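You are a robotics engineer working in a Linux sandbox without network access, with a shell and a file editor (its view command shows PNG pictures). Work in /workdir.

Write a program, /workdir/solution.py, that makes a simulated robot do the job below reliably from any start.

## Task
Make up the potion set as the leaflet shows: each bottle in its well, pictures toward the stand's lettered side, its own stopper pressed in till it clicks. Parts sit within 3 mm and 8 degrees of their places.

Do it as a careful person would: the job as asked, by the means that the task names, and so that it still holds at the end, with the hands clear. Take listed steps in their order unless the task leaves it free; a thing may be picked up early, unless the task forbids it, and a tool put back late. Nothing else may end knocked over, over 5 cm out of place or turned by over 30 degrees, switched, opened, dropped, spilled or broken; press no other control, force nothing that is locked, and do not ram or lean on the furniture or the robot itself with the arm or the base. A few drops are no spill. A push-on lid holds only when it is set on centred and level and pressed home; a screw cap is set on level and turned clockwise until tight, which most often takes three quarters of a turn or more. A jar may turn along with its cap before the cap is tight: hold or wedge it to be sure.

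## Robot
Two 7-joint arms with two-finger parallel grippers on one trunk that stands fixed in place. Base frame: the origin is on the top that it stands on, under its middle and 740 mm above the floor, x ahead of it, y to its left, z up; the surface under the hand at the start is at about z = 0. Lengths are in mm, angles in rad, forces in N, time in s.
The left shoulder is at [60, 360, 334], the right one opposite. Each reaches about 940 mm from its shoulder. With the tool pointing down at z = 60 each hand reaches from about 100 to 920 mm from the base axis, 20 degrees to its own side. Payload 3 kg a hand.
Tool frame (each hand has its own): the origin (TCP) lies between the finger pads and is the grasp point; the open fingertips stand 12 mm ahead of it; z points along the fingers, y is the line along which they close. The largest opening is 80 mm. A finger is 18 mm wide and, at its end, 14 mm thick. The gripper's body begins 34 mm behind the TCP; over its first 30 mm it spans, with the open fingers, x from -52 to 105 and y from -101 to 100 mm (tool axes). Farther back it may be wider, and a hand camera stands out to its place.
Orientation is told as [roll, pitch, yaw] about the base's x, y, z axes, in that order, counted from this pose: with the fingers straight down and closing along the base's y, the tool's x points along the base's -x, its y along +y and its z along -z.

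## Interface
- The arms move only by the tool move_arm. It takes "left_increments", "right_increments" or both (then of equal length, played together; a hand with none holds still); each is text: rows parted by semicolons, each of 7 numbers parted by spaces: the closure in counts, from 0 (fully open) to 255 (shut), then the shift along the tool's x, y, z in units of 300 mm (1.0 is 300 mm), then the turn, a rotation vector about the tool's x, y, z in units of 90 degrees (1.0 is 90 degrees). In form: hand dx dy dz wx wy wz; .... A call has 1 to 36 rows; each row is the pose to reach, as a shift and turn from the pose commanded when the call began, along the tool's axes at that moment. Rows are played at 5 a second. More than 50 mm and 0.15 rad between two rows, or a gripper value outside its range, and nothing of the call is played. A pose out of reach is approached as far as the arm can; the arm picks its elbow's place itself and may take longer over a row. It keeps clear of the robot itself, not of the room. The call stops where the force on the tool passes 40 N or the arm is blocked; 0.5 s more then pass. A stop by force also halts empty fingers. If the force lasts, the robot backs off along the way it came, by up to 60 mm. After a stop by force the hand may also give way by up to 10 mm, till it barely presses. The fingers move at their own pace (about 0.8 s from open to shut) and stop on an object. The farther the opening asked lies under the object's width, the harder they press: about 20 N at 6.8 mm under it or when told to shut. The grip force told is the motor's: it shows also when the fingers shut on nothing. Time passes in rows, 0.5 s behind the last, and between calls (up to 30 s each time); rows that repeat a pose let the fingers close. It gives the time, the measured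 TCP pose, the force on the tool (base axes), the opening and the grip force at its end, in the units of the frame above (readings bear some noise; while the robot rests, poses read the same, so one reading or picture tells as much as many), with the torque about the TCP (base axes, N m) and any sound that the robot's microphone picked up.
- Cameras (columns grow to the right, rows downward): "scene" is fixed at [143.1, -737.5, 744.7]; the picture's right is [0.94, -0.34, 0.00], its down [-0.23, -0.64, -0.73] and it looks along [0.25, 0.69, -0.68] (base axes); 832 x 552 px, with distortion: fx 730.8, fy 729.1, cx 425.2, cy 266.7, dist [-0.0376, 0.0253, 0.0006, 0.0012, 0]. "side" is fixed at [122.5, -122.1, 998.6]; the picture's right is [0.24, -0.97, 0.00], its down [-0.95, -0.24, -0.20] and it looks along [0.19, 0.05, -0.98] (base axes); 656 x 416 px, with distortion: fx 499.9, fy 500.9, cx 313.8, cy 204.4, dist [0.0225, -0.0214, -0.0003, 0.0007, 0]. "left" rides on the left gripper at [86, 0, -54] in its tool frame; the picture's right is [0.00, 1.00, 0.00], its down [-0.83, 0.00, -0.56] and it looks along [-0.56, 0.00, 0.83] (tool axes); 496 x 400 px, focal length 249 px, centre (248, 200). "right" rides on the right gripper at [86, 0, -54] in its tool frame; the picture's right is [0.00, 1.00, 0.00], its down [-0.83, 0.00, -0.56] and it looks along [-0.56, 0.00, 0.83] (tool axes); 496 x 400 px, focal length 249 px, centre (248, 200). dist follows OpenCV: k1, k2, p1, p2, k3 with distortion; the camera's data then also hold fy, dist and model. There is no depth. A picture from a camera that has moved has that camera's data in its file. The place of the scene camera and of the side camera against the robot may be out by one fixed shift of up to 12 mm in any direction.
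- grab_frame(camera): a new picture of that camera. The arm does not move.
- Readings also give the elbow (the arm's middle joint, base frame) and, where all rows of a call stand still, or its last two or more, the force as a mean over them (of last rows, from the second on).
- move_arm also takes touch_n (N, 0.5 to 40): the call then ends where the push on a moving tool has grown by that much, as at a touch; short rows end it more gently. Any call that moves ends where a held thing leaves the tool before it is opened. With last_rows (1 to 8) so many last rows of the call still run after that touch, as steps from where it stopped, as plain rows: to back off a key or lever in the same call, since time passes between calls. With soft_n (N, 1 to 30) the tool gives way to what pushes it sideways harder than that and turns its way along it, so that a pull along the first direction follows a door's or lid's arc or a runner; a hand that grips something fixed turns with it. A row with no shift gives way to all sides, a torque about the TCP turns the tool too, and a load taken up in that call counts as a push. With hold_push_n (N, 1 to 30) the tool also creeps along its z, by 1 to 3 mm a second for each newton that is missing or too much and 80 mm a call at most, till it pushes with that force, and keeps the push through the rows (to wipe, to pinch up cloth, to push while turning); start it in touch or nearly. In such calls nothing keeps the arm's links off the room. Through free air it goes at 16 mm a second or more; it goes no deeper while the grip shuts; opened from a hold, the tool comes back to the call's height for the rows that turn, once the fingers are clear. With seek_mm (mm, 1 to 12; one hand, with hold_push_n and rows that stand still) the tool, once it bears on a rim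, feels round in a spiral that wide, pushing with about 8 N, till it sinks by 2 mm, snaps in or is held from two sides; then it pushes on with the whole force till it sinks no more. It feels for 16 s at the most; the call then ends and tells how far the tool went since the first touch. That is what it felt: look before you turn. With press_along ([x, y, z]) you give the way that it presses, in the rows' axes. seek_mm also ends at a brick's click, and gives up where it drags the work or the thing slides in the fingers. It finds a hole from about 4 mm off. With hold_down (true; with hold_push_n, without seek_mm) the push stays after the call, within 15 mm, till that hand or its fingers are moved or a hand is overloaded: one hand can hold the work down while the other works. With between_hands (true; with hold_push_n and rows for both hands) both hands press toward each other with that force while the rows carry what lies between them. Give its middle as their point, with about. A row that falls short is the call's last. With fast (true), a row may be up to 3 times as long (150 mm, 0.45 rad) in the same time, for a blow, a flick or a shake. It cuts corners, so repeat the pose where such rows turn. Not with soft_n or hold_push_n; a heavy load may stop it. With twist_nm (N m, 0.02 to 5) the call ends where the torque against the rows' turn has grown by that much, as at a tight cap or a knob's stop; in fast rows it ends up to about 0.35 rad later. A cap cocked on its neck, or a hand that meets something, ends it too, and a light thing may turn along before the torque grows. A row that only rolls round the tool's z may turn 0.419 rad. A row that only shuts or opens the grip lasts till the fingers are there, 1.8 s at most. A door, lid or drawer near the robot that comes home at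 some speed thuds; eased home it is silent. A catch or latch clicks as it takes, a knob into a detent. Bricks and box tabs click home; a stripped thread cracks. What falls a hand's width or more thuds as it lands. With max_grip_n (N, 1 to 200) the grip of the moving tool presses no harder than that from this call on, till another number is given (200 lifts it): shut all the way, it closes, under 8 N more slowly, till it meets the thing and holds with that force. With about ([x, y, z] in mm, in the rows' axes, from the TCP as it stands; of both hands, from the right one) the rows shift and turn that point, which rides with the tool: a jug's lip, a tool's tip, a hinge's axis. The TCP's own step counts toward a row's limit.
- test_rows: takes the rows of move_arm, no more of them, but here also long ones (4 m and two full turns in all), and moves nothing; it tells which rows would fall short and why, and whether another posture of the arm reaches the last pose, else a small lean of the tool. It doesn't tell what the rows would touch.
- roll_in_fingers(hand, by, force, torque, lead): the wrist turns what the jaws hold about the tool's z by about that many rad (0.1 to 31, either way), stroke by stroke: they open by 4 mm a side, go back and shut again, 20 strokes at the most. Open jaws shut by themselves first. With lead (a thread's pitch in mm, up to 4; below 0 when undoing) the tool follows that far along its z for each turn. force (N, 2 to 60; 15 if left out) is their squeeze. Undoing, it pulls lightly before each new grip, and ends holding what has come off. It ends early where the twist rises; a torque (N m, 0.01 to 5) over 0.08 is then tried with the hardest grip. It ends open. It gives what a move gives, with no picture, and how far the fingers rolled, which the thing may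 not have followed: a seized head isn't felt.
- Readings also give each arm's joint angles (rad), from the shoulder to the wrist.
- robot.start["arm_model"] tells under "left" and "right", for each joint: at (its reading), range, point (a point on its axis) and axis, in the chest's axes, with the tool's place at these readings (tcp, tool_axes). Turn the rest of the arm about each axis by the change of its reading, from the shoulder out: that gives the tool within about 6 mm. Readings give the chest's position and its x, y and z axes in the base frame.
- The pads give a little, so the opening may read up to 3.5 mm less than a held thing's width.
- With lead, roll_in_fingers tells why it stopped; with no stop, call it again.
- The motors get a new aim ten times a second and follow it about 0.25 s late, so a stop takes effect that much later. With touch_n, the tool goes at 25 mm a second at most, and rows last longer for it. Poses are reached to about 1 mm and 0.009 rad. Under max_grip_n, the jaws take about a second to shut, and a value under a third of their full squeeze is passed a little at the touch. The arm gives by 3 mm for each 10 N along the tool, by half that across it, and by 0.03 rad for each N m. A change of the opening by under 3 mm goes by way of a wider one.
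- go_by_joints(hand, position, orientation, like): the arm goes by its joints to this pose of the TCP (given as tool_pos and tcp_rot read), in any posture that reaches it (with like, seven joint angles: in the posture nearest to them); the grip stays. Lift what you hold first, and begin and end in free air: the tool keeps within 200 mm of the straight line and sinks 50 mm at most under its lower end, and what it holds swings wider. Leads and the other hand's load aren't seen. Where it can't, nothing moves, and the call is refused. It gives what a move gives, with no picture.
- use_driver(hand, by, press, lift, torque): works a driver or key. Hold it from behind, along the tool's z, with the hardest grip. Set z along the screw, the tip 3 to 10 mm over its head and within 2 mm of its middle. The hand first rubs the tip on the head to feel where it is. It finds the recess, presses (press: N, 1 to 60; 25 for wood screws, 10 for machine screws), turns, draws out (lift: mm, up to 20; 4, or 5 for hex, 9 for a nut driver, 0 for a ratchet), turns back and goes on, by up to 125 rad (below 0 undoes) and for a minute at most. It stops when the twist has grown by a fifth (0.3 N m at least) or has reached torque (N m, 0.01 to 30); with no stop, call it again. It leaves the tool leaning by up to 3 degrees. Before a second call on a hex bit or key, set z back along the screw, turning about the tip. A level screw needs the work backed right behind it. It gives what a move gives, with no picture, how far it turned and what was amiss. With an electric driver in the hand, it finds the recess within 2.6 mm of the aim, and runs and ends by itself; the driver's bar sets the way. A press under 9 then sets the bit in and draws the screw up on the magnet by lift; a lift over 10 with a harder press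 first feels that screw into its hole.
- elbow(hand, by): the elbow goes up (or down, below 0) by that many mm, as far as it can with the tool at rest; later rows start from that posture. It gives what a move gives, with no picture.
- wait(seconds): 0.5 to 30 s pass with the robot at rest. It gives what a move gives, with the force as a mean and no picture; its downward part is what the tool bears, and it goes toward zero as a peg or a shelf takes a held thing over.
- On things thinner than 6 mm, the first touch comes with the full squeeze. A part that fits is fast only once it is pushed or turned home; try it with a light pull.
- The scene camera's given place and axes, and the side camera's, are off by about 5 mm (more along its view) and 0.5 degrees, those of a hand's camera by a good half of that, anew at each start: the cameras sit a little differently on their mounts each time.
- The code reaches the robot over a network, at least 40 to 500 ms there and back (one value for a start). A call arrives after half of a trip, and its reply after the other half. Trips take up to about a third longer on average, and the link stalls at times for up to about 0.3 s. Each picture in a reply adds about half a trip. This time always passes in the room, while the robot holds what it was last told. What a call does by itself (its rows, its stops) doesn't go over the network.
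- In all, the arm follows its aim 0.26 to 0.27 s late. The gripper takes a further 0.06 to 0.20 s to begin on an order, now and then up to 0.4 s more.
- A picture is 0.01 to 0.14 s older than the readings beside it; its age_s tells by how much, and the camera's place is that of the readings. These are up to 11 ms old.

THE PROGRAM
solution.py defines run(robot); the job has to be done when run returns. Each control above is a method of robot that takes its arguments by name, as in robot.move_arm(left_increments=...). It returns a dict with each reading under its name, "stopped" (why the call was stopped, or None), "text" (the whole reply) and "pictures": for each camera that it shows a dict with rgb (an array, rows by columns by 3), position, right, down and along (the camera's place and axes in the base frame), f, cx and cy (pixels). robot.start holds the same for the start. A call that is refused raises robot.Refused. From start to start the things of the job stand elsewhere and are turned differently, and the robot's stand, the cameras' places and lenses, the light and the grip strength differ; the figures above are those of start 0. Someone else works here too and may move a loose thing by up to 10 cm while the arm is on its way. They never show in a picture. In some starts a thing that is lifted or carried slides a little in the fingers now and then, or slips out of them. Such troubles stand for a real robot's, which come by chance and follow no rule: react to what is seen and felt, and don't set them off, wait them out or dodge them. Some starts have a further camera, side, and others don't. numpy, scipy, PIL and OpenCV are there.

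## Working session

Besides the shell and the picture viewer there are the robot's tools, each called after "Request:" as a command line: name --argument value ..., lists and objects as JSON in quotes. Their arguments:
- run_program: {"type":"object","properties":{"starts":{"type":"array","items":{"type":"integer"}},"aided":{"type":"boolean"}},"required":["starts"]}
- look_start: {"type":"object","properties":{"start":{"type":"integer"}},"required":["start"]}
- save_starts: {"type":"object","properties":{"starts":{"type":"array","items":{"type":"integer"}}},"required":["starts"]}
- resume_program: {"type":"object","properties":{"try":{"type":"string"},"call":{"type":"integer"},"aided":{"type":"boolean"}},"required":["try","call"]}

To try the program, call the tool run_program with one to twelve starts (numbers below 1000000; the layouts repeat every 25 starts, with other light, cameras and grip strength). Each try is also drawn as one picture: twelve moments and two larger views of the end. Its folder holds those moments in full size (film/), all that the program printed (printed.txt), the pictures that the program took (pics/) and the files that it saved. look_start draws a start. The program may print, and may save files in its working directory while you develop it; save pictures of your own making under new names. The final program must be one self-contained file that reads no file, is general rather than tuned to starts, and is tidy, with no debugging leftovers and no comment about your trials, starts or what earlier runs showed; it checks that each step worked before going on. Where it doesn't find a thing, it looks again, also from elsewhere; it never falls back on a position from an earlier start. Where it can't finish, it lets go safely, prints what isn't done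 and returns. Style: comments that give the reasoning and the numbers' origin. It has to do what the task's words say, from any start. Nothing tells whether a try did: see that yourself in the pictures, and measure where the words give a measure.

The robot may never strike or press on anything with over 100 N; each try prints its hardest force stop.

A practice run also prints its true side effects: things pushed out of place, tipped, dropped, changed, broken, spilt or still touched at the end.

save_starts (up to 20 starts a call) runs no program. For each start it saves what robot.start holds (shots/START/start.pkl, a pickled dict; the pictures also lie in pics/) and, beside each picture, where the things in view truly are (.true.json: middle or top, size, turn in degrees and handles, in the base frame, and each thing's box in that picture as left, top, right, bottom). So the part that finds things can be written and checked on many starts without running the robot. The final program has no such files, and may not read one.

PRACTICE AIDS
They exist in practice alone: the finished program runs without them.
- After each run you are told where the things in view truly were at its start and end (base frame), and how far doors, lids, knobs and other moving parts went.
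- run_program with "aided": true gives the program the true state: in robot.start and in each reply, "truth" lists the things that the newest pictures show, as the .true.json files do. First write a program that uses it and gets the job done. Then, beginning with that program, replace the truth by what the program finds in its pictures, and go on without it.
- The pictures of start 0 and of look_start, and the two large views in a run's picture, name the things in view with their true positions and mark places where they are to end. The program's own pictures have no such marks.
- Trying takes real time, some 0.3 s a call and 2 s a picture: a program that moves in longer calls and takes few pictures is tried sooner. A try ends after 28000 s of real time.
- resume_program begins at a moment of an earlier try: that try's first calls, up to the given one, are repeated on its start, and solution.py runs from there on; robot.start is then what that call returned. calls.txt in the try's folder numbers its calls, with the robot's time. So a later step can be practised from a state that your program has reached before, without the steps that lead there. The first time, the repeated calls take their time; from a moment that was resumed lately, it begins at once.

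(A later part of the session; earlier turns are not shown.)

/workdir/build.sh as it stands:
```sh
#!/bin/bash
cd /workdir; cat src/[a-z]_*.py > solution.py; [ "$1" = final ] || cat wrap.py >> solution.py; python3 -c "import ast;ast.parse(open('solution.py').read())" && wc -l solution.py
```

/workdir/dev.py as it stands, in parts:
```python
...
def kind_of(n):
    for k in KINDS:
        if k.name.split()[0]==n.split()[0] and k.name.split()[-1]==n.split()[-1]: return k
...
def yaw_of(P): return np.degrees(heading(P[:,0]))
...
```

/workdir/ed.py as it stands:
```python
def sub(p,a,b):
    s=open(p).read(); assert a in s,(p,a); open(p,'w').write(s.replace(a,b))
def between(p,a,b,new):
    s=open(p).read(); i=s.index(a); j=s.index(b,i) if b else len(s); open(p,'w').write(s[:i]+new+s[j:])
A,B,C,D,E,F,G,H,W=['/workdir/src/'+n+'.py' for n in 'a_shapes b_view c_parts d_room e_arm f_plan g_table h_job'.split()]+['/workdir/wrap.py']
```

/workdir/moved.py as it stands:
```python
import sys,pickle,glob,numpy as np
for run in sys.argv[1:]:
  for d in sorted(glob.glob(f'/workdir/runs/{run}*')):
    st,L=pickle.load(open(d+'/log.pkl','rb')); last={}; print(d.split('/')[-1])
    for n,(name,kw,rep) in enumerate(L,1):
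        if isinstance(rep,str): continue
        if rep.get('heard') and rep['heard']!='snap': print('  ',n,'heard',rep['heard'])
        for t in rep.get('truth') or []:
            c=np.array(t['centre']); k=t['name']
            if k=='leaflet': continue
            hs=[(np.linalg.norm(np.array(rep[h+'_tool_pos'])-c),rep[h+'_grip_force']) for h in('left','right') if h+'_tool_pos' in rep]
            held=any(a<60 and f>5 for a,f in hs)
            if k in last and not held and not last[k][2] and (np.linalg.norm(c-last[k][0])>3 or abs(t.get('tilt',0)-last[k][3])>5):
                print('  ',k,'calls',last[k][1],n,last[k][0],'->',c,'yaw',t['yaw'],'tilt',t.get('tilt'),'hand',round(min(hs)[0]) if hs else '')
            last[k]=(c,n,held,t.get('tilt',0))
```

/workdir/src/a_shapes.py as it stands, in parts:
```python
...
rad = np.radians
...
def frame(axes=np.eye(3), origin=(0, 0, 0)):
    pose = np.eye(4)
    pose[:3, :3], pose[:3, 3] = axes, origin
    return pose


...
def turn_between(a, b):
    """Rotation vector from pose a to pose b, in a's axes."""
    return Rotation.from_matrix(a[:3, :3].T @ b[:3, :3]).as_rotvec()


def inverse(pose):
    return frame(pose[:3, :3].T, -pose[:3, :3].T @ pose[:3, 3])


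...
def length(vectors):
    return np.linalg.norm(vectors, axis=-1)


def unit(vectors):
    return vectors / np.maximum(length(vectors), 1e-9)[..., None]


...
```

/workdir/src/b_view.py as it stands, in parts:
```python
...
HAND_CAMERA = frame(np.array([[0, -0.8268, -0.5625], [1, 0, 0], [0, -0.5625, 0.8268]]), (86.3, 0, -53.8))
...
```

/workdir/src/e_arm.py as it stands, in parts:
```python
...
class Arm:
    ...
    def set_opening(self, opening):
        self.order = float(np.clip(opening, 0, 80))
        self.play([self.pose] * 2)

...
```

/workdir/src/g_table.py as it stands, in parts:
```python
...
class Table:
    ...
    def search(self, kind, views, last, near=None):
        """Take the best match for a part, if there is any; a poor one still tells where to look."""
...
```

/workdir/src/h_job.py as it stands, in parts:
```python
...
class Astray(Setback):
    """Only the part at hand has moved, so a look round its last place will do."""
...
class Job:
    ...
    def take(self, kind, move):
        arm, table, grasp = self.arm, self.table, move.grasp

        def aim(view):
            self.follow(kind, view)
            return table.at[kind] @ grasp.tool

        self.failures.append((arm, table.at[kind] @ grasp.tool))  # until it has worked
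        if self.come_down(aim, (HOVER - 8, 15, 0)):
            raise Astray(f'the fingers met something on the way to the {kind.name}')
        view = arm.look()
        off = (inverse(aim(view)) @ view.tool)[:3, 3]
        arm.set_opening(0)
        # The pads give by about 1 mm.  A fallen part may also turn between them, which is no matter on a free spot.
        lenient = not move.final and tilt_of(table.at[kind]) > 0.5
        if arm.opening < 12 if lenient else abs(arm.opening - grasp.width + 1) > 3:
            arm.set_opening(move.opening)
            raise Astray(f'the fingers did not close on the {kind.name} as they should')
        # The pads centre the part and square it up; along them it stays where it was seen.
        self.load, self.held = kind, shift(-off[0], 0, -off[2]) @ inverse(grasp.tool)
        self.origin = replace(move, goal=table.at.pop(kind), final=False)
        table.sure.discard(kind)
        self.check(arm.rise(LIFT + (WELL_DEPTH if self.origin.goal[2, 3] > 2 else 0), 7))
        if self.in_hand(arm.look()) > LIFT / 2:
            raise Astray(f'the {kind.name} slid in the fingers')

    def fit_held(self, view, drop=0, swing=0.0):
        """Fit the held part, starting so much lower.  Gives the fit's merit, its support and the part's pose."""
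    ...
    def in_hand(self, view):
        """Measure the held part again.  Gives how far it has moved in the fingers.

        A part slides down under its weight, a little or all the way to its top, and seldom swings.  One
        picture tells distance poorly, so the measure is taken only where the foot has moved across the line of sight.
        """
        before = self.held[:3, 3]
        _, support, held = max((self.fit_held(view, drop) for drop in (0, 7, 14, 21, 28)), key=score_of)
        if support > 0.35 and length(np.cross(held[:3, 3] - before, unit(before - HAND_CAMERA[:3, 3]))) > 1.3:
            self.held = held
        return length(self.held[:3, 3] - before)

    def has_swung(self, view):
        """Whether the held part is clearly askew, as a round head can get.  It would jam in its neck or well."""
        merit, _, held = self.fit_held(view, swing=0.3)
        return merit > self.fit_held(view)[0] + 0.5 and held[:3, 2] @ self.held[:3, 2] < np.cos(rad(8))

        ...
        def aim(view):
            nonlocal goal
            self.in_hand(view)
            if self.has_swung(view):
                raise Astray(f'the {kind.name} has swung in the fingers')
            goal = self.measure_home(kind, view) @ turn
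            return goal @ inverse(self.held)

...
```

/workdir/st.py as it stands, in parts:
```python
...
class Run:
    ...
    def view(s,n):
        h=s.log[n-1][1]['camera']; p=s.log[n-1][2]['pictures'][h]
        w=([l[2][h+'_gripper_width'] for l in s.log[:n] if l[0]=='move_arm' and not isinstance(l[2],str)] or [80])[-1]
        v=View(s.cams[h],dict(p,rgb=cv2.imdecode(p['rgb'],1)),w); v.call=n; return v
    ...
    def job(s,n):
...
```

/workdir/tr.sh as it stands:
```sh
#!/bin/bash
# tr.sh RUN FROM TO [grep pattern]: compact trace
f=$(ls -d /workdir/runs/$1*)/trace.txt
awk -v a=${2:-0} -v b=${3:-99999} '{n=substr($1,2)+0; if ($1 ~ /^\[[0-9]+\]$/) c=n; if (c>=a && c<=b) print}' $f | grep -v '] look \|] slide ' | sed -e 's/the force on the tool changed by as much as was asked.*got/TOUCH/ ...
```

Request:
run_program --starts '[1004,1005,1006,1007,1008,1010,1011,1012,1013,1019,1020,1022]' --aided true

```text
start 1004: the program ran to its end; ended at 498 s after 335 calls; force stops 0; side effects: none; picture: runs/030_start1004/film.png
truly, at the start (base frame, mm): potion stand middle [421.0, -220.0, 10.0], turned 72.0 degrees; round potion bottle middle [255.0, 43.0, 35.0], turned -102.0 degrees; square potion bottle middle [458.0, 125.0, 35.0], turned -101.0 degrees; six-sided potion bottle middle [348.0, 161.0, 35.0], turned 137.0 degrees; oval potion bottle middle [433.0, 37.0, 35.0], turned -84.0 degrees; toadstool stopper middle [188.0, -198.0, 20.0], turned -111.0 degrees; pumpkin stopper middle [158.0, 39.0, 21.0], turned -101.0 degrees; crystal stopper middle [301.0, -39.0, 25.0], turned -19.0 degrees; eyeball stopper middle [317.0, -103.0, 20.0], turned -151.0 degrees; leaflet middle [668.0, -61.0, 133.0], turned -89.0 degrees;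 ghost shade middle [396.0, 253.0, 48.0], turned -100.0 degrees; leaflet middle [645.0, 383.0, 133.0], turned -90.0 degrees; witch hat middle [281.0, 268.0, 23.0], turned -90.0 degrees; night light base middle [361.0, 383.0, 15.0], turned -90.0 degrees
truly, at the end (base frame, mm): potion stand middle [421.0, -222.0, 10.0], turned 73.0 degrees; round potion bottle middle [413.0, -249.0, 39.0], turned 74.0 degrees; square potion bottle middle [446.0, -142.0, 39.0], turned 73.0 degrees; six-sided potion bottle middle [398.0, -302.0, 39.0], turned 73.0 degrees; oval potion bottle middle [429.0, -194.0, 39.0], turned 72.0 degrees; toadstool stopper middle [413.0, -249.0, 85.0], turned -99.0 degrees; pumpkin stopper middle [446.0, -142.0, 86.0], turned -43.0 degrees; crystal stopper middle [398.0, -302.0, 90.0], turned -17.0 degrees; eyeball stopper middle [429.0, -194.0, 85.0], turned -138.0 degrees
The potion set is made up.
calls 335 real 710 s ['446076']

start 1005: the program ran to its end; ended at 576 s after 325 calls; force stops 0; side effects: none; picture: runs/030_start1005/film.png
truly, at the start (base frame, mm): potion stand middle [282.0, -100.0, 10.0], turned -72.0 degrees; round potion bottle middle [173.0, -80.0, 35.0], turned -2.0 degrees; square potion bottle middle [366.0, 85.0, 35.0], turned -1.0 degrees; six-sided potion bottle middle [133.0, -150.0, 35.0], turned -171.0 degrees; oval potion bottle middle [286.0, -355.0, 35.0], turned -154.0 degrees; toadstool stopper middle [389.0, -47.0, 20.0], turned -71.0 degrees; pumpkin stopper middle [318.0, 124.0, 21.0], turned 179.0 degrees; crystal stopper middle [382.0, -135.0, 25.0], turned 62.0 degrees; eyeball stopper middle [158.0, 32.0, 20.0], turned -51.0 degrees; leaflet middle [595.0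, 383.0, 133.0], turned -90.0 degrees; leaflet middle [613.0, -162.0, 133.0], turned -85.0 degrees; ghost shade middle [346.0, 253.0, 48.0], turned -100.0 degrees; night light base middle [311.0, 383.0, 15.0], turned -90.0 degrees
truly, at the end (base frame, mm): potion stand middle [281.0, -100.0, 10.0], turned -72.0 degrees; round potion bottle middle [272.0, -73.0, 39.0], turned -73.0 degrees; square potion bottle middle [308.0, -179.0, 39.0], turned -72.0 degrees; six-sided potion bottle middle [255.0, -21.0, 39.0], turned -71.0 degrees; oval potion bottle middle [290.0, -127.0, 39.0], turned -72.0 degrees; toadstool stopper middle [272.0, -73.0, 85.0], turned -83.0 degrees; pumpkin stopper middle [308.0, -179.0, 86.0], turned -178.0 degrees; crystal stopper middle [255.0, -21.0, 90.0], turned 48.0 degrees; eyeball stopper middle [290.0, -127.0, 85.0], turned -63.0 degrees
The potion set is made up.
calls 325 real 798 s ['436728']

start 1006: the program ran to its end; ended at 636 s after 435 calls; force stops 0; side effects: none; picture: runs/030_start1006/film.png
truly, at the start (base frame, mm): potion stand middle [362.0, -190.0, 10.0], turned -106.0 degrees; round potion bottle middle [341.0, 91.0, 35.0], turned 9.0 degrees; square potion bottle middle [326.0, -7.0, 35.0], turned -29.0 degrees; six-sided potion bottle middle [155.0, -161.0, 35.0], turned -12.0 degrees; oval potion bottle middle [191.0, -245.0, 35.0], turned -92.0 degrees; toadstool stopper middle [88.0, -208.0, 20.0], turned 91.0 degrees; pumpkin stopper middle [266.0, -329.0, 21.0], turned 154.0 degrees; crystal stopper middle [251.0, 21.0, 25.0], turned -122.0 degrees; eyeball stopper middle [391.0, 23.0, 20.0], turned -157.0 degrees; leaflet middle [632.0, -202.0, 133.0], turned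 -88.0 degrees; ghost shade middle [396.0, 203.0, 48.0], turned -100.0 degrees; leaflet middle [645.0, 333.0, 133.0], turned -90.0 degrees
truly, at the end (base frame, mm): potion stand middle [361.0, -189.0, 10.0], turned -106.0 degrees; round potion bottle middle [369.0, -162.0, 39.0], turned -105.0 degrees; square potion bottle middle [337.0, -270.0, 39.0], turned -106.0 degrees; six-sided potion bottle middle [385.0, -108.0, 39.0], turned -106.0 degrees; oval potion bottle middle [353.0, -215.0, 39.0], turned -108.0 degrees; toadstool stopper middle [369.0, -162.0, 85.0], turned 16.0 degrees; pumpkin stopper middle [337.0, -270.0, 86.0], turned 153.0 degrees; crystal stopper middle [385.0, -108.0, 90.0], turned -106.0 degrees; eyeball stopper middle [353.0, -215.0, 85.0], turned 178.0 degrees
Setback: the six-sided bottle slipped from the fingers.
The potion set is made up.
calls 435 real 896 s ['399428']

start 1007: the program ran to its end; ended at 457 s after 327 calls; force stops 0; side effects: none; picture: runs/030_start1007/film.png
truly, at the start (base frame, mm): potion stand middle [287.0, -55.0, 10.0], turned -85.0 degrees; round potion bottle middle [459.0, 190.0, 35.0], turned -30.0 degrees; square potion bottle middle [167.0, 23.0, 35.0], turned 138.0 degrees; six-sided potion bottle middle [116.0, 122.0, 35.0], turned 4.0 degrees; oval potion bottle middle [147.0, -248.0, 35.0], turned -101.0 degrees; toadstool stopper middle [362.0, -22.0, 20.0], turned 123.0 degrees; pumpkin stopper middle [358.0, 188.0, 21.0], turned -149.0 degrees; crystal stopper middle [146.0, -107.0, 25.0], turned -150.0 degrees; eyeball stopper middle [101.0, -60.0, 20.0], turned 108.0 degrees; leaflet middle [566.0, -148.0, 133.0], turned -84.0 degrees; leaflet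 middle [595.0, 433.0, 133.0], turned -90.0 degrees; ghost shade middle [346.0, 303.0, 48.0], turned -100.0 degrees
truly, at the end (base frame, mm): potion stand middle [288.0, -53.0, 10.0], turned -85.0 degrees; round potion bottle middle [286.0, -25.0, 39.0], turned -87.0 degrees; square potion bottle middle [294.0, -137.0, 39.0], turned -85.0 degrees; six-sided potion bottle middle [282.0, 30.0, 39.0], turned -85.0 degrees; oval potion bottle middle [290.0, -81.0, 39.0], turned -85.0 degrees; toadstool stopper middle [286.0, -25.0, 85.0], turned 66.0 degrees; pumpkin stopper middle [294.0, -137.0, 86.0], turned -160.0 degrees; crystal stopper middle [282.0, 30.0, 90.0], turned -143.0 degrees; eyeball stopper middle [290.0, -81.0, 85.0], turned 98.0 degrees
The potion set is made up.
calls 327 real 721 s ['384872']

start 1008: the program ran to its end; ended at 922 s after 471 calls; force stops 0; side effects: none; picture: runs/030_start1008/film.png
truly, at the start (base frame, mm): potion stand middle [368.0, -163.0, 10.0], turned -89.0 degrees; round potion bottle middle [439.0, -179.0, 35.0], turned -16.0 degrees; square potion bottle middle [322.0, 75.0, 35.0], turned -33.0 degrees; six-sided potion bottle middle [442.0, -294.0, 35.0], turned -157.0 degrees; oval potion bottle middle [247.0, 4.0, 35.0], turned 42.0 degrees; toadstool stopper middle [260.0, -176.0, 20.0], turned -142.0 degrees; pumpkin stopper middle [462.0, -68.0, 21.0], turned -31.0 degrees; crystal stopper middle [176.0, -200.0, 25.0], turned -37.0 degrees; eyeball stopper middle [415.0, -1.0, 20.0], turned 98.0 degrees; leaflet middle [616.0, -164.0, 133.0], turned -96.0 degrees; leaflet middle [645.0, 283.0, 133.0], turned -90.0 degrees; ghost shade middle [396.0, 153.0, 48.0], turned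 -100.0 degrees; night light base middle [361.0, 283.0, 15.0], turned -90.0 degrees
truly, at the end (base frame, mm): potion stand middle [379.0, -157.0, 10.0], turned -92.0 degrees; round potion bottle middle [381.0, -129.0, 39.0], turned -93.0 degrees; square potion bottle middle [376.0, -241.0, 39.0], turned -92.0 degrees; six-sided potion bottle middle [381.0, -73.0, 39.0], turned -92.0 degrees; oval potion bottle middle [378.0, -185.0, 39.0], turned -91.0 degrees; toadstool stopper middle [381.0, -129.0, 85.0], turned -145.0 degrees; pumpkin stopper middle [376.0, -241.0, 86.0], turned -19.0 degrees; crystal stopper middle [381.0, -73.0, 90.0], turned -32.0 degrees; eyeball stopper middle [378.0, -185.0, 85.0], turned -8.0 degrees
Setback: the six-sided bottle is not where it was.
The potion set is made up.
calls 471 real 1062 s ['420116']

start 1010: the program ran to its end; ended at 600 s after 389 calls; force stops 0; side effects: none; picture: runs/030_start1010/film.png
truly, at the start (base frame, mm): potion stand middle [368.0, -98.0, 10.0], turned -89.0 degrees; round potion bottle middle [92.0, -46.0, 35.0], turned -14.0 degrees; square potion bottle middle [214.0, -76.0, 35.0], turned -136.0 degrees; six-sided potion bottle middle [103.0, -213.0, 35.0], turned -18.0 degrees; oval potion bottle middle [287.0, 94.0, 35.0], turned 138.0 degrees; toadstool stopper middle [278.0, -85.0, 20.0], turned -1.0 degrees; pumpkin stopper middle [461.0, -129.0, 21.0], turned -78.0 degrees; crystal stopper middle [197.0, -178.0, 25.0], turned 0.0 degrees; eyeball stopper middle [406.0, -277.0, 20.0], turned 56.0 degrees; leaflet middle [601.0, -245.0, 133.0], turned -91.0 degrees; ghost shade middle [396.0, 203.0, 48.0], turned -100.0 degrees; leaflet middle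 [645.0, 333.0, 133.0], turned -90.0 degrees; witch hat middle [281.0, 218.0, 23.0], turned -90.0 degrees; night light base middle [361.0, 333.0, 15.0], turned -90.0 degrees
truly, at the end (base frame, mm): potion stand middle [368.0, -98.0, 10.0], turned -89.0 degrees; round potion bottle middle [367.0, -70.0, 39.0], turned -89.0 degrees; square potion bottle middle [369.0, -182.0, 39.0], turned -89.0 degrees; six-sided potion bottle middle [366.0, -14.0, 39.0], turned -89.0 degrees; oval potion bottle middle [369.0, -125.0, 39.0], turned -89.0 degrees; toadstool stopper middle [367.0, -70.0, 85.0], turned 15.0 degrees; pumpkin stopper middle [369.0, -182.0, 86.0], turned -77.0 degrees; crystal stopper middle [366.0, -14.0, 90.0], turned 1.0 degrees; eyeball stopper middle [369.0, -125.0, 85.0], turned 57.0 degrees
The potion set is made up.
calls 389 real 869 s ['385804']

start 1011: the program ran to its end; ended at 495 s after 339 calls; force stops 0; side effects: none; picture: runs/030_start1011/film.png
truly, at the start (base frame, mm): potion stand middle [436.0, -158.0, 10.0], turned 90.0 degrees; round potion bottle middle [376.0, -1.0, 35.0], turned -99.0 degrees; square potion bottle middle [235.0, 159.0, 35.0], turned 158.0 degrees; six-sided potion bottle middle [344.0, -279.0, 35.0], turned -79.0 degrees; oval potion bottle middle [340.0, -59.0, 35.0], turned 159.0 degrees; toadstool stopper middle [294.0, -179.0, 20.0], turned 21.0 degrees; pumpkin stopper middle [246.0, 99.0, 21.0], turned 34.0 degrees; crystal stopper middle [347.0, -148.0, 25.0], turned 122.0 degrees; eyeball stopper middle [466.0, 54.0, 20.0], turned 166.0 degrees; ghost shade middle [396.0, 253.0, 48.0], turned -100.0 degrees; leaflet middle [637.0, -178.0, 133.0], turned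 -83.0 degrees; leaflet middle [645.0, 383.0, 133.0], turned -90.0 degrees; night light base middle [361.0, 383.0, 15.0], turned -90.0 degrees; witch hat middle [281.0, 268.0, 23.0], turned -90.0 degrees
truly, at the end (base frame, mm): potion stand middle [437.0, -159.0, 10.0], turned 89.0 degrees; round potion bottle middle [437.0, -188.0, 39.0], turned 88.0 degrees; square potion bottle middle [438.0, -75.0, 39.0], turned 89.0 degrees; six-sided potion bottle middle [435.0, -244.0, 39.0], turned 89.0 degrees; oval potion bottle middle [436.0, -132.0, 39.0], turned 91.0 degrees; toadstool stopper middle [437.0, -188.0, 85.0], turned 79.0 degrees; pumpkin stopper middle [438.0, -75.0, 86.0], turned 108.0 degrees; crystal stopper middle [435.0, -244.0, 90.0], turned 146.0 degrees; eyeball stopper middle [436.0, -132.0, 85.0], turned 136.0 degrees
The potion set is made up.
calls 339 real 788 s ['477648']

start 1012: the program ran to its end; ended at 499 s after 331 calls; force stops 0; side effects: none; picture: runs/030_start1012/film.png
truly, at the start (base frame, mm): potion stand middle [425.0, -215.0, 10.0], turned -79.0 degrees; round potion bottle middle [436.0, 97.0, 35.0], turned 10.0 degrees; square potion bottle middle [495.0, 89.0, 35.0], turned 162.0 degrees; six-sided potion bottle middle [330.0, -29.0, 35.0], turned 80.0 degrees; oval potion bottle middle [143.0, -42.0, 35.0], turned -47.0 degrees; toadstool stopper middle [336.0, -192.0, 20.0], turned -108.0 degrees; pumpkin stopper middle [368.0, 168.0, 21.0], turned -90.0 degrees; crystal stopper middle [266.0, -7.0, 25.0], turned -44.0 degrees; eyeball stopper middle [237.0, 78.0, 20.0], turned 14.0 degrees; leaflet middle [662.0, -135.0, 133.0], turned -85.0 degrees; leaflet middle [645.0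, 383.0, 133.0], turned -90.0 degrees; ghost shade middle [396.0, 253.0, 48.0], turned -100.0 degrees; night light base middle [361.0, 383.0, 15.0], turned -90.0 degrees; witch hat middle [281.0, 268.0, 23.0], turned -90.0 degrees
truly, at the end (base frame, mm): potion stand middle [426.0, -215.0, 10.0], turned -79.0 degrees; round potion bottle middle [421.0, -187.0, 39.0], turned -82.0 degrees; square potion bottle middle [442.0, -298.0, 39.0], turned -80.0 degrees; six-sided potion bottle middle [410.0, -132.0, 39.0], turned -79.0 degrees; oval potion bottle middle [431.0, -243.0, 39.0], turned -79.0 degrees; toadstool stopper middle [421.0, -187.0, 85.0], turned 6.0 degrees; pumpkin stopper middle [442.0, -298.0, 86.0], turned -155.0 degrees; crystal stopper middle [410.0, -132.0, 90.0], turned -48.0 degrees; eyeball stopper middle [431.0, -243.0, 85.0], turned 30.0 degrees
The potion set is made up.
calls 331 real 702 s ['420484']

start 1013: the program ran to its end; ended at 494 s after 338 calls; force stops 0; side effects: none; picture: runs/030_start1013/film.png
truly, at the start (base frame, mm): potion stand middle [318.0, -345.0, 10.0], turned 168.0 degrees; round potion bottle middle [297.0, 126.0, 35.0], turned 129.0 degrees; square potion bottle middle [356.0, -153.0, 35.0], turned -125.0 degrees; six-sided potion bottle middle [421.0, -24.0, 35.0], turned -78.0 degrees; oval potion bottle middle [319.0, 10.0, 35.0], turned 110.0 degrees; toadstool stopper middle [116.0, -163.0, 20.0], turned -91.0 degrees; pumpkin stopper middle [357.0, -251.0, 21.0], turned 27.0 degrees; crystal stopper middle [226.0, -74.0, 25.0], turned -36.0 degrees; eyeball stopper middle [212.0, 160.0, 20.0], turned -145.0 degrees; leaflet middle [633.0, -64.0, 133.0],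 turned -97.0 degrees; ghost shade middle [396.0, 253.0, 48.0], turned -100.0 degrees
truly, at the end (base frame, mm): potion stand middle [318.0, -344.0, 10.0], turned 168.0 degrees; round potion bottle middle [346.0, -350.0, 39.0], turned 169.0 degrees; square potion bottle middle [237.0, -327.0, 39.0], turned 168.0 degrees; six-sided potion bottle middle [401.0, -362.0, 39.0], turned 168.0 degrees; oval potion bottle middle [290.0, -339.0, 39.0], turned 170.0 degrees; toadstool stopper middle [346.0, -350.0, 85.0], turned 32.0 degrees; pumpkin stopper middle [237.0, -327.0, 86.0], turned 15.0 degrees; crystal stopper middle [401.0, -362.0, 90.0], turned -43.0 degrees; eyeball stopper middle [290.0, -339.0, 85.0], turned 7.0 degrees
The potion set is made up.
calls 338 real 725 s ['434864']

start 1019: the program ran to its end; ended at 486 s after 333 calls; force stops 0; side effects: none; picture: runs/030_start1019/film.png
truly, at the start (base frame, mm): potion stand middle [366.0, -47.0, 10.0], turned -90.0 degrees; round potion bottle middle [262.0, 194.0, 35.0], turned 135.0 degrees; square potion bottle middle [266.0, 76.0, 35.0], turned 108.0 degrees; six-sided potion bottle middle [102.0, 82.0, 35.0], turned 156.0 degrees; oval potion bottle middle [299.0, 136.0, 35.0], turned -23.0 degrees; toadstool stopper middle [484.0, -25.0, 20.0], turned 8.0 degrees; pumpkin stopper middle [311.0, -202.0, 21.0], turned -88.0 degrees; crystal stopper middle [279.0, -280.0, 25.0], turned 10.0 degrees; eyeball stopper middle [288.0, -4.0, 20.0], turned 52.0 degrees; leaflet middle [632.0, -129.0, 133.0], turned -84.0 degrees; leaflet middle [645.0, 433.0, 133.0], turned -90.0 degrees
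truly, at the end (base frame, mm): potion stand middle [368.0, -48.0, 10.0], turned -91.0 degrees; round potion bottle middle [369.0, -20.0, 39.0], turned -88.0 degrees; square potion bottle middle [368.0, -132.0, 39.0], turned -90.0 degrees; six-sided potion bottle middle [369.0, 37.0, 39.0], turned -91.0 degrees; oval potion bottle middle [368.0, -76.0, 39.0], turned -91.0 degrees; toadstool stopper middle [369.0, -20.0, 85.0], turned 12.0 degrees; pumpkin stopper middle [368.0, -132.0, 86.0], turned -88.0 degrees; crystal stopper middle [369.0, 37.0, 90.0], turned -1.0 degrees; eyeball stopper middle [368.0, -76.0, 85.0], turned 68.0 degrees
The potion set is made up.
calls 333 real 782 s ['391408']

start 1020: the program ran to its end; ended at 423 s after 323 calls; force stops 0; side effects: none; picture: runs/030_start1020/film.png
truly, at the start (base frame, mm): potion stand middle [351.0, -250.0, 10.0], turned 100.0 degrees; round potion bottle middle [366.0, -96.0, 35.0], turned 78.0 degrees; square potion bottle middle [266.0, -39.0, 35.0], turned 180.0 degrees; six-sided potion bottle middle [477.0, -138.0, 35.0], turned -160.0 degrees; oval potion bottle middle [406.0, -405.0, 35.0], turned 143.0 degrees; toadstool stopper middle [156.0, -229.0, 20.0], turned 98.0 degrees; pumpkin stopper middle [349.0, 18.0, 21.0], turned 167.0 degrees; crystal stopper middle [214.0, -29.0, 25.0], turned 74.0 degrees; eyeball stopper middle [105.0, -187.0, 20.0], turned 124.0 degrees; ghost shade middle [396.0, 153.0, 48.0], turned -100.0 degrees; leaflet middle [622.0, -269.0, 133.0], turned -90.0 degrees; witch hat middle [281.0, 168.0, 23.0], turned -90.0 degrees; leaflet middle [645.0, 283.0, 133.0], turned -90.0 degrees
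truly, at the end (base frame, mm): potion stand middle [352.0, -250.0, 10.0], turned 100.0 degrees; round potion bottle middle [356.0, -278.0, 39.0], turned 101.0 degrees; square potion bottle middle [337.0, -167.0, 39.0], turned 100.0 degrees; six-sided potion bottle middle [366.0, -332.0, 39.0], turned 100.0 degrees; oval potion bottle middle [347.0, -223.0, 39.0], turned 99.0 degrees; toadstool stopper middle [356.0, -278.0, 85.0], turned 109.0 degrees; pumpkin stopper middle [337.0, -167.0, 86.0], turned 162.0 degrees; crystal stopper middle [366.0, -332.0, 90.0], turned 70.0 degrees; eyeball stopper middle [347.0, -223.0, 85.0], turned 149.0 degrees
The potion set is made up.
calls 323 real 646 s ['456588']

start 1022: the program ran to its end; ended at 473 s after 317 calls; force stops 0; side effects: none; picture: runs/030_start1022/film.png
truly, at the start (base frame, mm): potion stand middle [392.0, -129.0, 10.0], turned 37.0 degrees; round potion bottle middle [453.0, 30.0, 35.0], turned -121.0 degrees; square potion bottle middle [390.0, 122.0, 35.0], turned -24.0 degrees; six-sided potion bottle middle [248.0, 39.0, 35.0], turned -73.0 degrees; oval potion bottle middle [218.0, -145.0, 35.0], turned 47.0 degrees; toadstool stopper middle [189.0, 19.0, 20.0], turned 10.0 degrees; pumpkin stopper middle [399.0, -282.0, 21.0], turned 144.0 degrees; crystal stopper middle [353.0, 43.0, 25.0], turned 149.0 degrees; eyeball stopper middle [163.0, -202.0, 20.0], turned 85.0 degrees; leaflet middle [657.0, -165.0, 133.0], turned -86.0 degrees; ghost shade middle [396.0, 253.0, 48.0], turned -100.0 degrees; leaflet middle [645.0, 383.0, 133.0], turned -90.0 degrees
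truly, at the end (base frame, mm): potion stand middle [392.0, -130.0, 10.0], turned 37.0 degrees; round potion bottle middle [370.0, -147.0, 39.0], turned 36.0 degrees; square potion bottle middle [458.0, -79.0, 39.0], turned 37.0 degrees; six-sided potion bottle middle [326.0, -180.0, 39.0], turned 37.0 degrees; oval potion bottle middle [415.0, -114.0, 39.0], turned 38.0 degrees; toadstool stopper middle [370.0, -147.0, 85.0], turned 17.0 degrees; pumpkin stopper middle [458.0, -79.0, 86.0], turned 165.0 degrees; crystal stopper middle [326.0, -180.0, 90.0], turned 158.0 degrees; eyeball stopper middle [415.0, -114.0, 85.0], turned 92.0 degrees
The potion set is made up.
calls 317 real 725 s ['447892']
```

```bash
cd /workdir; python3 moved.py 030_start1008;  W=170 ./tr.sh 030_start1008 0 600 'approach|SETB|seek|moved [1-9]' | cut -c1-190; grep -c seek runs/030*/trace.txt | tr '\n' ' '
```

```text
030_start1008
   potion stand calls 265 266 [ 368. -163.   10.] -> [ 379. -158.   10.] yaw -92.0 tilt 0 hand 112
   round potion bottle calls 265 266 [ 367. -135.   39.] -> [ 380. -130.   39.] yaw -93.0 tilt 0 hand 124
   six-sided potion bottle calls 265 266 [365. -79.  39.] -> [381. -74.  39.] yaw -92.0 tilt 0 hand 178
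   oval potion bottle calls 265 266 [ 368. -191.   39.] -> [ 378. -186.   39.] yaw -91.0 tilt 0 hand 73
[85] approach six-sided bottle left cost 0.9 final True width 32 height 41 lean 0 goal [365.89 -78.65 4. ] yaw -88.6 tilt 0.0
[99] in_hand belief [-0.38 -0.07 49.24] yaw -60.0 tilt 179.9 TRUE-belief mid(base) [-0.47 -0.68 -0.26] {'yaw': -89.0, 'tilt': 0} moved 2.8
[111] approach round bottle left cost 2.3 final True width 32 height 41 lean 10 goal [ 367.18 -134.49 4. ] yaw -88.6 tilt 0.0
[125] in_hand belief [-7.64 0.04 46.99] yaw 149.6 tilt 170.1 TRUE-belief mid(base) [-0.85 -0.73 0.16] {'yaw': -84.0, 'tilt': 0} moved 2.5
[157] approach round bottle left cost 2.2 final True width 32 height 41 lean -30 goal [ 367.16 -134.62 4. ] yaw -88.5 tilt 0.0
[187] approach oval bottle left cost 3.9 final True width 25 height 41 lean 20 goal [ 367.99 -191.76 4. ] yaw -88.6 tilt 0.0
[191] move left 9 T t 366.4 [248.4, 5.4, 63.5] [0.004, 0.347, 0.721] F [0.0, -0.1, -0.2] w 35.1 0.0 ['left hand out of reach, approached as far as the arm can: row 9 (row
[193] move left 5 T t 368.5 [249.3, 6.1, 61.4] [0.003, 0.347, 0.73] F [0.0, 0.2, -0.2] w 35.1 0.1 ['left hand out of reach, approached as far as the arm can: row 2 (row 2
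[197] in_hand belief [-20.93 -1.38 65.63] yaw 179.1 tilt 159.2 TRUE-belief mid(base) [-2.38 -1.38 2.52] {'yaw': 42.0, 'tilt': 0} moved 7.8
[227] in_hand belief [-17.34 -0.13 65.76] yaw -179.7 tilt 161.9 TRUE-belief mid(base) [-0.69 0.72 1.71] {'yaw': -90.0, 'tilt': 2} moved 3.8
[229] in_hand belief [-14.02 0.38 66.09] yaw -179.8 tilt 164.5 TRUE-belief mid(base) [-0.15 -1.36 0.68] {'yaw': -88.0, 'tilt': 2} moved 3.4
[231] in_hand belief [-19.73 0.51 65.7 ] yaw -179.2 tilt 159.9 TRUE-belief mid(base) [-1.38 1.94 2.11] {'yaw': -88.0, 'tilt': 4} moved 5.7
[234] move left 2 {'hold_push_n': 10, 'seek_mm': 3, 'press_along': [-0.3428978074554513, -0.0, 0.9393727128473788]} t 417.1 [368.8, -198.2, 70.1] [-0.002, 0.35, -1.536] F
[245] approach square bottle left cost 7.9 final True width 20 height 68 lean 10 goal [ 370.36 -245.86 4. ] yaw -88.5 tilt 0.0
[266] move left 2 {'hold_push_n': 10, 'seek_mm': 3, 'press_along': [-0.18099690144058161, -0.004917397841748793, 0.9834713726730302]} t 489.9 [371.0, -247.9, 76.2] [-0.00
[277] approach crystal stopper left cost 2.4 final True width 20 height 16 lean 0 goal [365.51 -78.83 65. ] yaw 1.2 tilt 0.0
[291] SETBACK the six-sided bottle is not where it was
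[367] approach crystal stopper left cost 2.5 final True width 20 height 16 lean 0 goal [381.92 -74.25 65. ] yaw -2.0 tilt 0.0
[394] approach toadstool stopper left cost 2.0 final True width 26 height 30 lean -10 goal [ 380.66 -129.47 65. ] yaw -2.7 tilt 0.0
[419] approach eyeball stopper left cost 3.1 final True width 23 height 24 lean -20 goal [ 378.6 -186.29 65. ] yaw -106.2 tilt 0.0
[444] approach pumpkin stopper left cost 8.6 final True width 25 height 26 lean 10 goal [ 378.07 -237.27 65. ] yaw 12.2 tilt 0.0
[460] in_hand belief [-4.99 -0.11 35.38] yaw 30.5 tilt 170.0 TRUE-belief mid(base) [-1.67 -2.3 -0.52] {'yaw': -19.0, 'tilt': 4} moved 3.1
runs/030_start1004/trace.txt:2 runs/030_start1005/trace.txt:0 runs/030_start1006/trace.txt:0 runs/030_start1007/trace.txt:0 runs/030_start1008/trace.txt:2 runs/030_start1010/trace.txt:0 runs/030_start1011/trace.txt:0 runs/030_start1012/trace.txt:0 runs/030_start1013/trace.txt:0 runs/030_start1019/trace.txt:0 runs/030_start1020/trace.txt:0 runs/030_start1022/trace.txt:0 
```

```bash
cd /workdir; W=330 ./tr.sh 030_start1008 187 198 'move|slide|in_hand|fit_part' | cut -c1-330; echo; W=200 ./tr.sh 030_start1008 256 276 'move|in_hand|fit_stand|inspect' | cut -c1-200
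```

```text
[187] move left 20 {} t 360.1 [248.1, 4.4, 100.2] [0.002, 0.351, 0.738] F [-0.5, 0.8, 0.7] w 35.1 0.2 
[188] fit_part oval bottle [247.24 4.59 -0. ] yaw 40.6 tilt 0.0 support 0.84
[189] move left 3 T t 362.6 [247.2, 5.2, 92.0] [0.002, 0.351, 0.712] F [0.4, -0.4, 0.3] w 35.1 0.0 
[190] fit_part oval bottle [247.45 4.67 -0. ] yaw 41.8 tilt 0.0 support 0.81
[191] move left 9 T t 366.4 [248.4, 5.4, 63.5] [0.004, 0.347, 0.721] F [0.0, -0.1, -0.2] w 35.1 0.0 ['left hand out of reach, approached as far as the arm can: row 9 (row 9: joint 1, 7 at its end (1 is at the shoulder); short by 4.0 mm and 0.0 rad)']
[192] fit_part oval bottle [247.23 4.61 -0. ] yaw 42.6 tilt 0.0 support 0.63
[193] move left 5 T t 368.5 [249.3, 6.1, 61.4] [0.003, 0.347, 0.73] F [0.0, 0.2, -0.2] w 35.1 0.1 ['left hand out of reach, approached as far as the arm can: row 2 (row 2: joint 1, 7 at its end (1 is at the shoulder); short by 6.0 mm and 0.0 rad)']
[194] fit_part oval bottle [247.31 4.74 -0. ] yaw 43.0 tilt 0.0 support 0.63
[195] move left 2 {} t 371.2 [249.4, 6.5, 62.5] [0.002, 0.347, 0.73] F [0.4, -0.5, 3.9] w 21.7 37.8 
[196] move left 3 {} t 372.9 [249.9, 7.5, 81.2] [0.003, 0.347, 0.73] F [0.1, -0.5, -0.7] w 19.0 38.2 
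[197] in_hand belief [-20.93 -1.38 65.63] yaw 179.1 tilt 159.2 TRUE-belief mid(base) [-2.38 -1.38 2.52] {'yaw': 42.0, 'tilt': 0} moved 7.8

[258] move left 24 {} t 464.4 [368.0, -246.9, 105.4] [-0.004, 0.173, -2.33] F [0.2, 0.0, 0.4] w 18.8 38.3 
[259] in_hand belief [-11.48 -0. 70.07] yaw 134.6 tilt 170.0 TRUE-belief mid(base) [ 0.16 -0.4 0.2 ] {'yaw': -94.0, 'tilt': 0} moved 0.0
[259] fit_stand 1 views [ 367.86 -162.05 0. ] yaw -88.4 tilt 0.0 agree 47 of 50
[260] move left 2 T t 467.2 [369.9, -247.8, 100.4] [0.005, 0.173, -2.337] F [-0.1, 0.1, -0.9] w 18.8 37.9 
[261] in_hand belief [-11.48 -0. 70.07] yaw 134.6 tilt 170.0 TRUE-belief mid(base) [ 0.01 -0.34 0.4 ] {'yaw': -95.0, 'tilt': 0} moved 0.0
[261] fit_stand 1 views [ 367.89 -162.08 0. ] yaw -88.5 tilt 0.0 agree 44 of 48
[262] move left 2 T t 469.7 [368.8, -248.2, 96.4] [-0.005, 0.174, -2.33] F [-0.8, 0.6, -0.2] w 18.8 37.4 
[263] in_hand belief [-11.48 -0. 70.07] yaw 134.6 tilt 170.0 TRUE-belief mid(base) [-0.08 -0.25 0.25] {'yaw': -94.0, 'tilt': 0} moved 0.0
[263] fit_stand 1 views [ 368.18 -162.2 0. ] yaw -88.5 tilt 0.0 agree 47 of 52
[264] move left 1 T t 472.2 [370.1, -246.2, 92.5] [0.005, 0.182, -2.328] F [0.1, 0.3, -1.3] w 18.8 38.0 
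[265] move left 16 T t 474.1 [369.5, -246.8, 90.6] [0.005, 0.182, -2.328] F [-0.8, -0.9, -0.2] w 18.8 38.1 ["stopped in row 4 (left hand): TOUCH"]
[266] move left 2 {'hold_push_n': 10, 'seek_mm': 3, 'press_along': [-0.18099690144058161, -0.004917397841748793, 0.9834713726730302]} t 489.9 [371.0, -247.9, 76.2] [-0.003, 0.178, -2.26] F [-0.5, 0.0,
[267] move left 5 T t 491.6 [370.9, -247.8, 76.2] [-0.003, 0.178, -2.26] F [-0.4, -0.2, 0.6] w 18.8 37.8 ["stopped in row 3 (left hand): TOUCH"]
[268] move left 2 {} t 493.4 [370.9, -247.8, 76.2] [-0.003, 0.178, -2.26] F [0.0, -0.6, -0.2] w 29.5 0.0 
[269] move left 6 {} t 495.6 [370.7, -248.0, 130.3] [-0.003, 0.178, -2.26] F [-0.3, 0.3, 0.4] w 29.5 0.0 
[269] >> inspect square bottle
[270] fit_stand 1 views [ 368.18 -162.2 0. ] yaw -88.5 tilt 0.0 agree 0 of 23
[273] move left 23 {} t 505.6 [319.6, -286.7, 147.4] [0.0, -0.368, -0.44] F [0.0, 0.0, -0.5] w 29.5 0.0 
[274] inspect square bottle [ 370.76 -241.81 4. ] yaw -89.7 tilt 0.0 off 1.2
```

```bash
cd /workdir; W=200 ./tr.sh 030_start1008 240 256 'fit_part|in_hand|move' | cut -c1-170; cat > t70.py <<'EOF'
exec(open('/workdir/st.py').read())
import re
for d in sys.argv[1:]:
    R=Run(d); lines=open(R.dir+'/trace.txt').read().split('\n'); kind=None; prev=None
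    for l in lines:
        m=re.search(r'approach (\S+ \S+) (\S+) .*height (\S+)',l)
        if m: kind=kind_of(m[1]); h=m[3]; side=m[2]
        m=re.match(r'\[(\d+)\] in_hand belief \[(.*?)\] yaw (\S+) tilt (\S+).*\'yaw\': (\S+), \'tilt\': (\d+).* moved 0.0',l)
        if m and kind.flats and int(m[6])<10:
            n=int(m[1]); v=R.view(n); job=R.job(n); job.table.at.pop(kind,None); job.load=kind
            o=np.array(m[2].split(),float); yaw,tilt=rad(float(m[3])),rad(float(m[4]))
            z=-unit(o) if False else None
            # rebuild the belief: upright in the world, x axis heading as told
            up=v.tool[2,:3]; x=np.array([np.cos(yaw),np.sin(yaw),0.]); x[2]=-(x@up)/up[2]; x=unit(x)
            job.held=frame(np.c_[x,np.cross(up,x),up],o)
            _,s,held=job.fit_held(v); per=360/len(kind.flats)
            w=lambda a:(a+per/2)%per-per/2
            b=yaw_of(v.tool@job.held); print(d[-4:],n,kind.name[:4],h,'true %.1f fit %.1f sup %.2f'%(w(float(m[5])-b),w(yaw_of(v.tool@held)-b),s))
EOF
python3 t70.py 030_start1008 030_start1004 030_start1006 028_start201 | awk '{a=$6<0?-$6:$6; b=$8<0?-$8:$8; n++; if(a>1.5||b>1.5) print} END{print n}'
```

```text
[241] move left 19 {} t 431.0 [318.1, -233.1, 145.4] [0.004, -0.368, -0.438] F [-0.6, -0.3, -0.5] w 35.0 0.1 
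[242] fit_part oval bottle [ 368.38 -190.57 4. ] yaw -88.0 tilt 0.0 support 0.88
[245] move left 17 {} t 442.2 [323.5, 75.6, 125.9] [-0.003, 0.171, -1.362] F [0.2, 0.2, -0.3] w 29.8 0.0 
[246] fit_part square bottle [322.43 75.99 -0. ] yaw -32.6 tilt 0.0 support 0.68
[247] move left 3 T t 444.9 [321.6, 75.2, 118.1] [0.002, 0.175, -1.356] F [0.1, 0.2, -0.1] w 29.8 0.0 
[248] fit_part square bottle [322.49 75.93 -0. ] yaw -33.0 tilt 0.0 support 0.69
[249] move left 9 T t 448.8 [321.4, 75.3, 85.7] [0.0, 0.175, -1.356] F [-0.1, -0.3, 0.3] w 29.8 0.1 
[250] fit_part square bottle [322.42 76.02 -0. ] yaw -32.7 tilt 0.0 support 0.79
[251] move left 4 T t 451.6 [321.7, 74.6, 70.8] [0.0, 0.175, -1.356] F [-0.5, 0.5, 0.1] w 29.8 0.0 
[252] fit_part square bottle [322.43 75.72 -0. ] yaw -33.1 tilt 0.0 support 0.83
[253] move left 2 {} t 454.1 [321.7, 74.6, 70.8] [0.0, 0.175, -1.356] F [-0.4, 0.1, 0.1] w 18.9 38.1 
[254] move left 3 {} t 455.8 [321.7, 75.1, 90.4] [0.0, 0.175, -1.356] F [-0.1, 0.5, -0.8] w 18.9 38.0 
[255] in_hand belief [-11.48 -0. 70.07] yaw 134.6 tilt 170.0 TRUE-belief mid(base) [-0.12 -0.59 0.55] {'yaw': -33.0, 'tilt': 0} moved 0.0
1008 259 squa 68 true -5.5 fit -3.6 sup 0.67
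1008 261 squa 68 true -6.1 fit -3.0 sup 0.70
1008 263 squa 68 true -5.6 fit -2.8 sup 0.61
1006 289 oval 68 true -1.7 fit -0.6 sup 0.94
1006 291 oval 68 true -1.6 fit -1.3 sup 0.94
1006 317 squa 41 true 0.2 fit 1.6 sup 0.81
t201 302 oval 41 true 1.6 fit -0.1 sup 0.78
t201 306 oval 41 true 1.6 fit 0.0 sup 0.82
43
```

```bash
cd /workdir; cat > e1.py <<'EOF'
from ed import *
sub(H, """        off = (inverse(aim(view)) @ view.tool)[:3, 3]
        arm.set_opening(0)
""", """        off = (inverse(aim(view)) @ view.tool)[:3, 3]
        if length(off) > 7:  # a joint at its end makes the arm fall short without a stop
            raise Astray(f'the fingers did not get round the {kind.name}')
        arm.set_opening(0)
""")
between(H, "        A part slides down under its weight", "    def has_swung", '''        A part slides down under its weight, a little or all the way to its top, and seldom swings.  One picture
        tells distance poorly, so the measure is taken only if the foot has moved across the line of sight, or turned.
        """
        before = self.held[:3, 3]
        _, support, held = max((self.fit_held(view, drop) for drop in (0, 7, 14, 21, 28)), key=score_of)
        across = length(np.cross(held[:3, 3] - before, unit(before - HAND_CAMERA[:3, 3])))
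        if support > 0.35 and (across > 1.3 or abs(turn_between(self.held, held)[2]) > rad(2.5)):
            self.held = held
        return length(self.held[:3, 3] - before)

''')
EOF
python3 e1.py; ./build.sh; python3 - <<'EOF'
# how far off the hand was at closing time in recent runs
import glob,re,numpy as np
v=[]
for f in sorted(glob.glob('/workdir/runs/0[23][04578]*/trace.txt')):
    L=open(f).read().split('\n')
    for i,l in enumerate(L):
        if 'out of reach' in l: print(f[14:28],l[:60])
EOF
```

```text
2266 solution.py
020_start16/tr [269]   move left 9 {'touch_n': 4.0} t 540.0 [235.4, -309.3,
020_start16/tr [271]   move left 12 {'touch_n': 4.0} t 541.9 [235.5, -309.3
020_start18/tr [170]   move left 27 {} t 280.3 [98.1, -81.6, 189.9] [-0.005
030_start1008/ [191]   move left 9 {'touch_n': 4.0} t 366.4 [248.4, 5.4, 63
030_start1008/ [193]   move left 5 {'touch_n': 4.0} t 368.5 [249.3, 6.1, 61
030_start1010/ [114]   move left 23 {} t 165.6 [105.5, -145.2, 149.4] [0.00
030_start1011/ [203]   move right 3 {'touch_n': 4.0} t 289.6 [235.2, 159.3,
```

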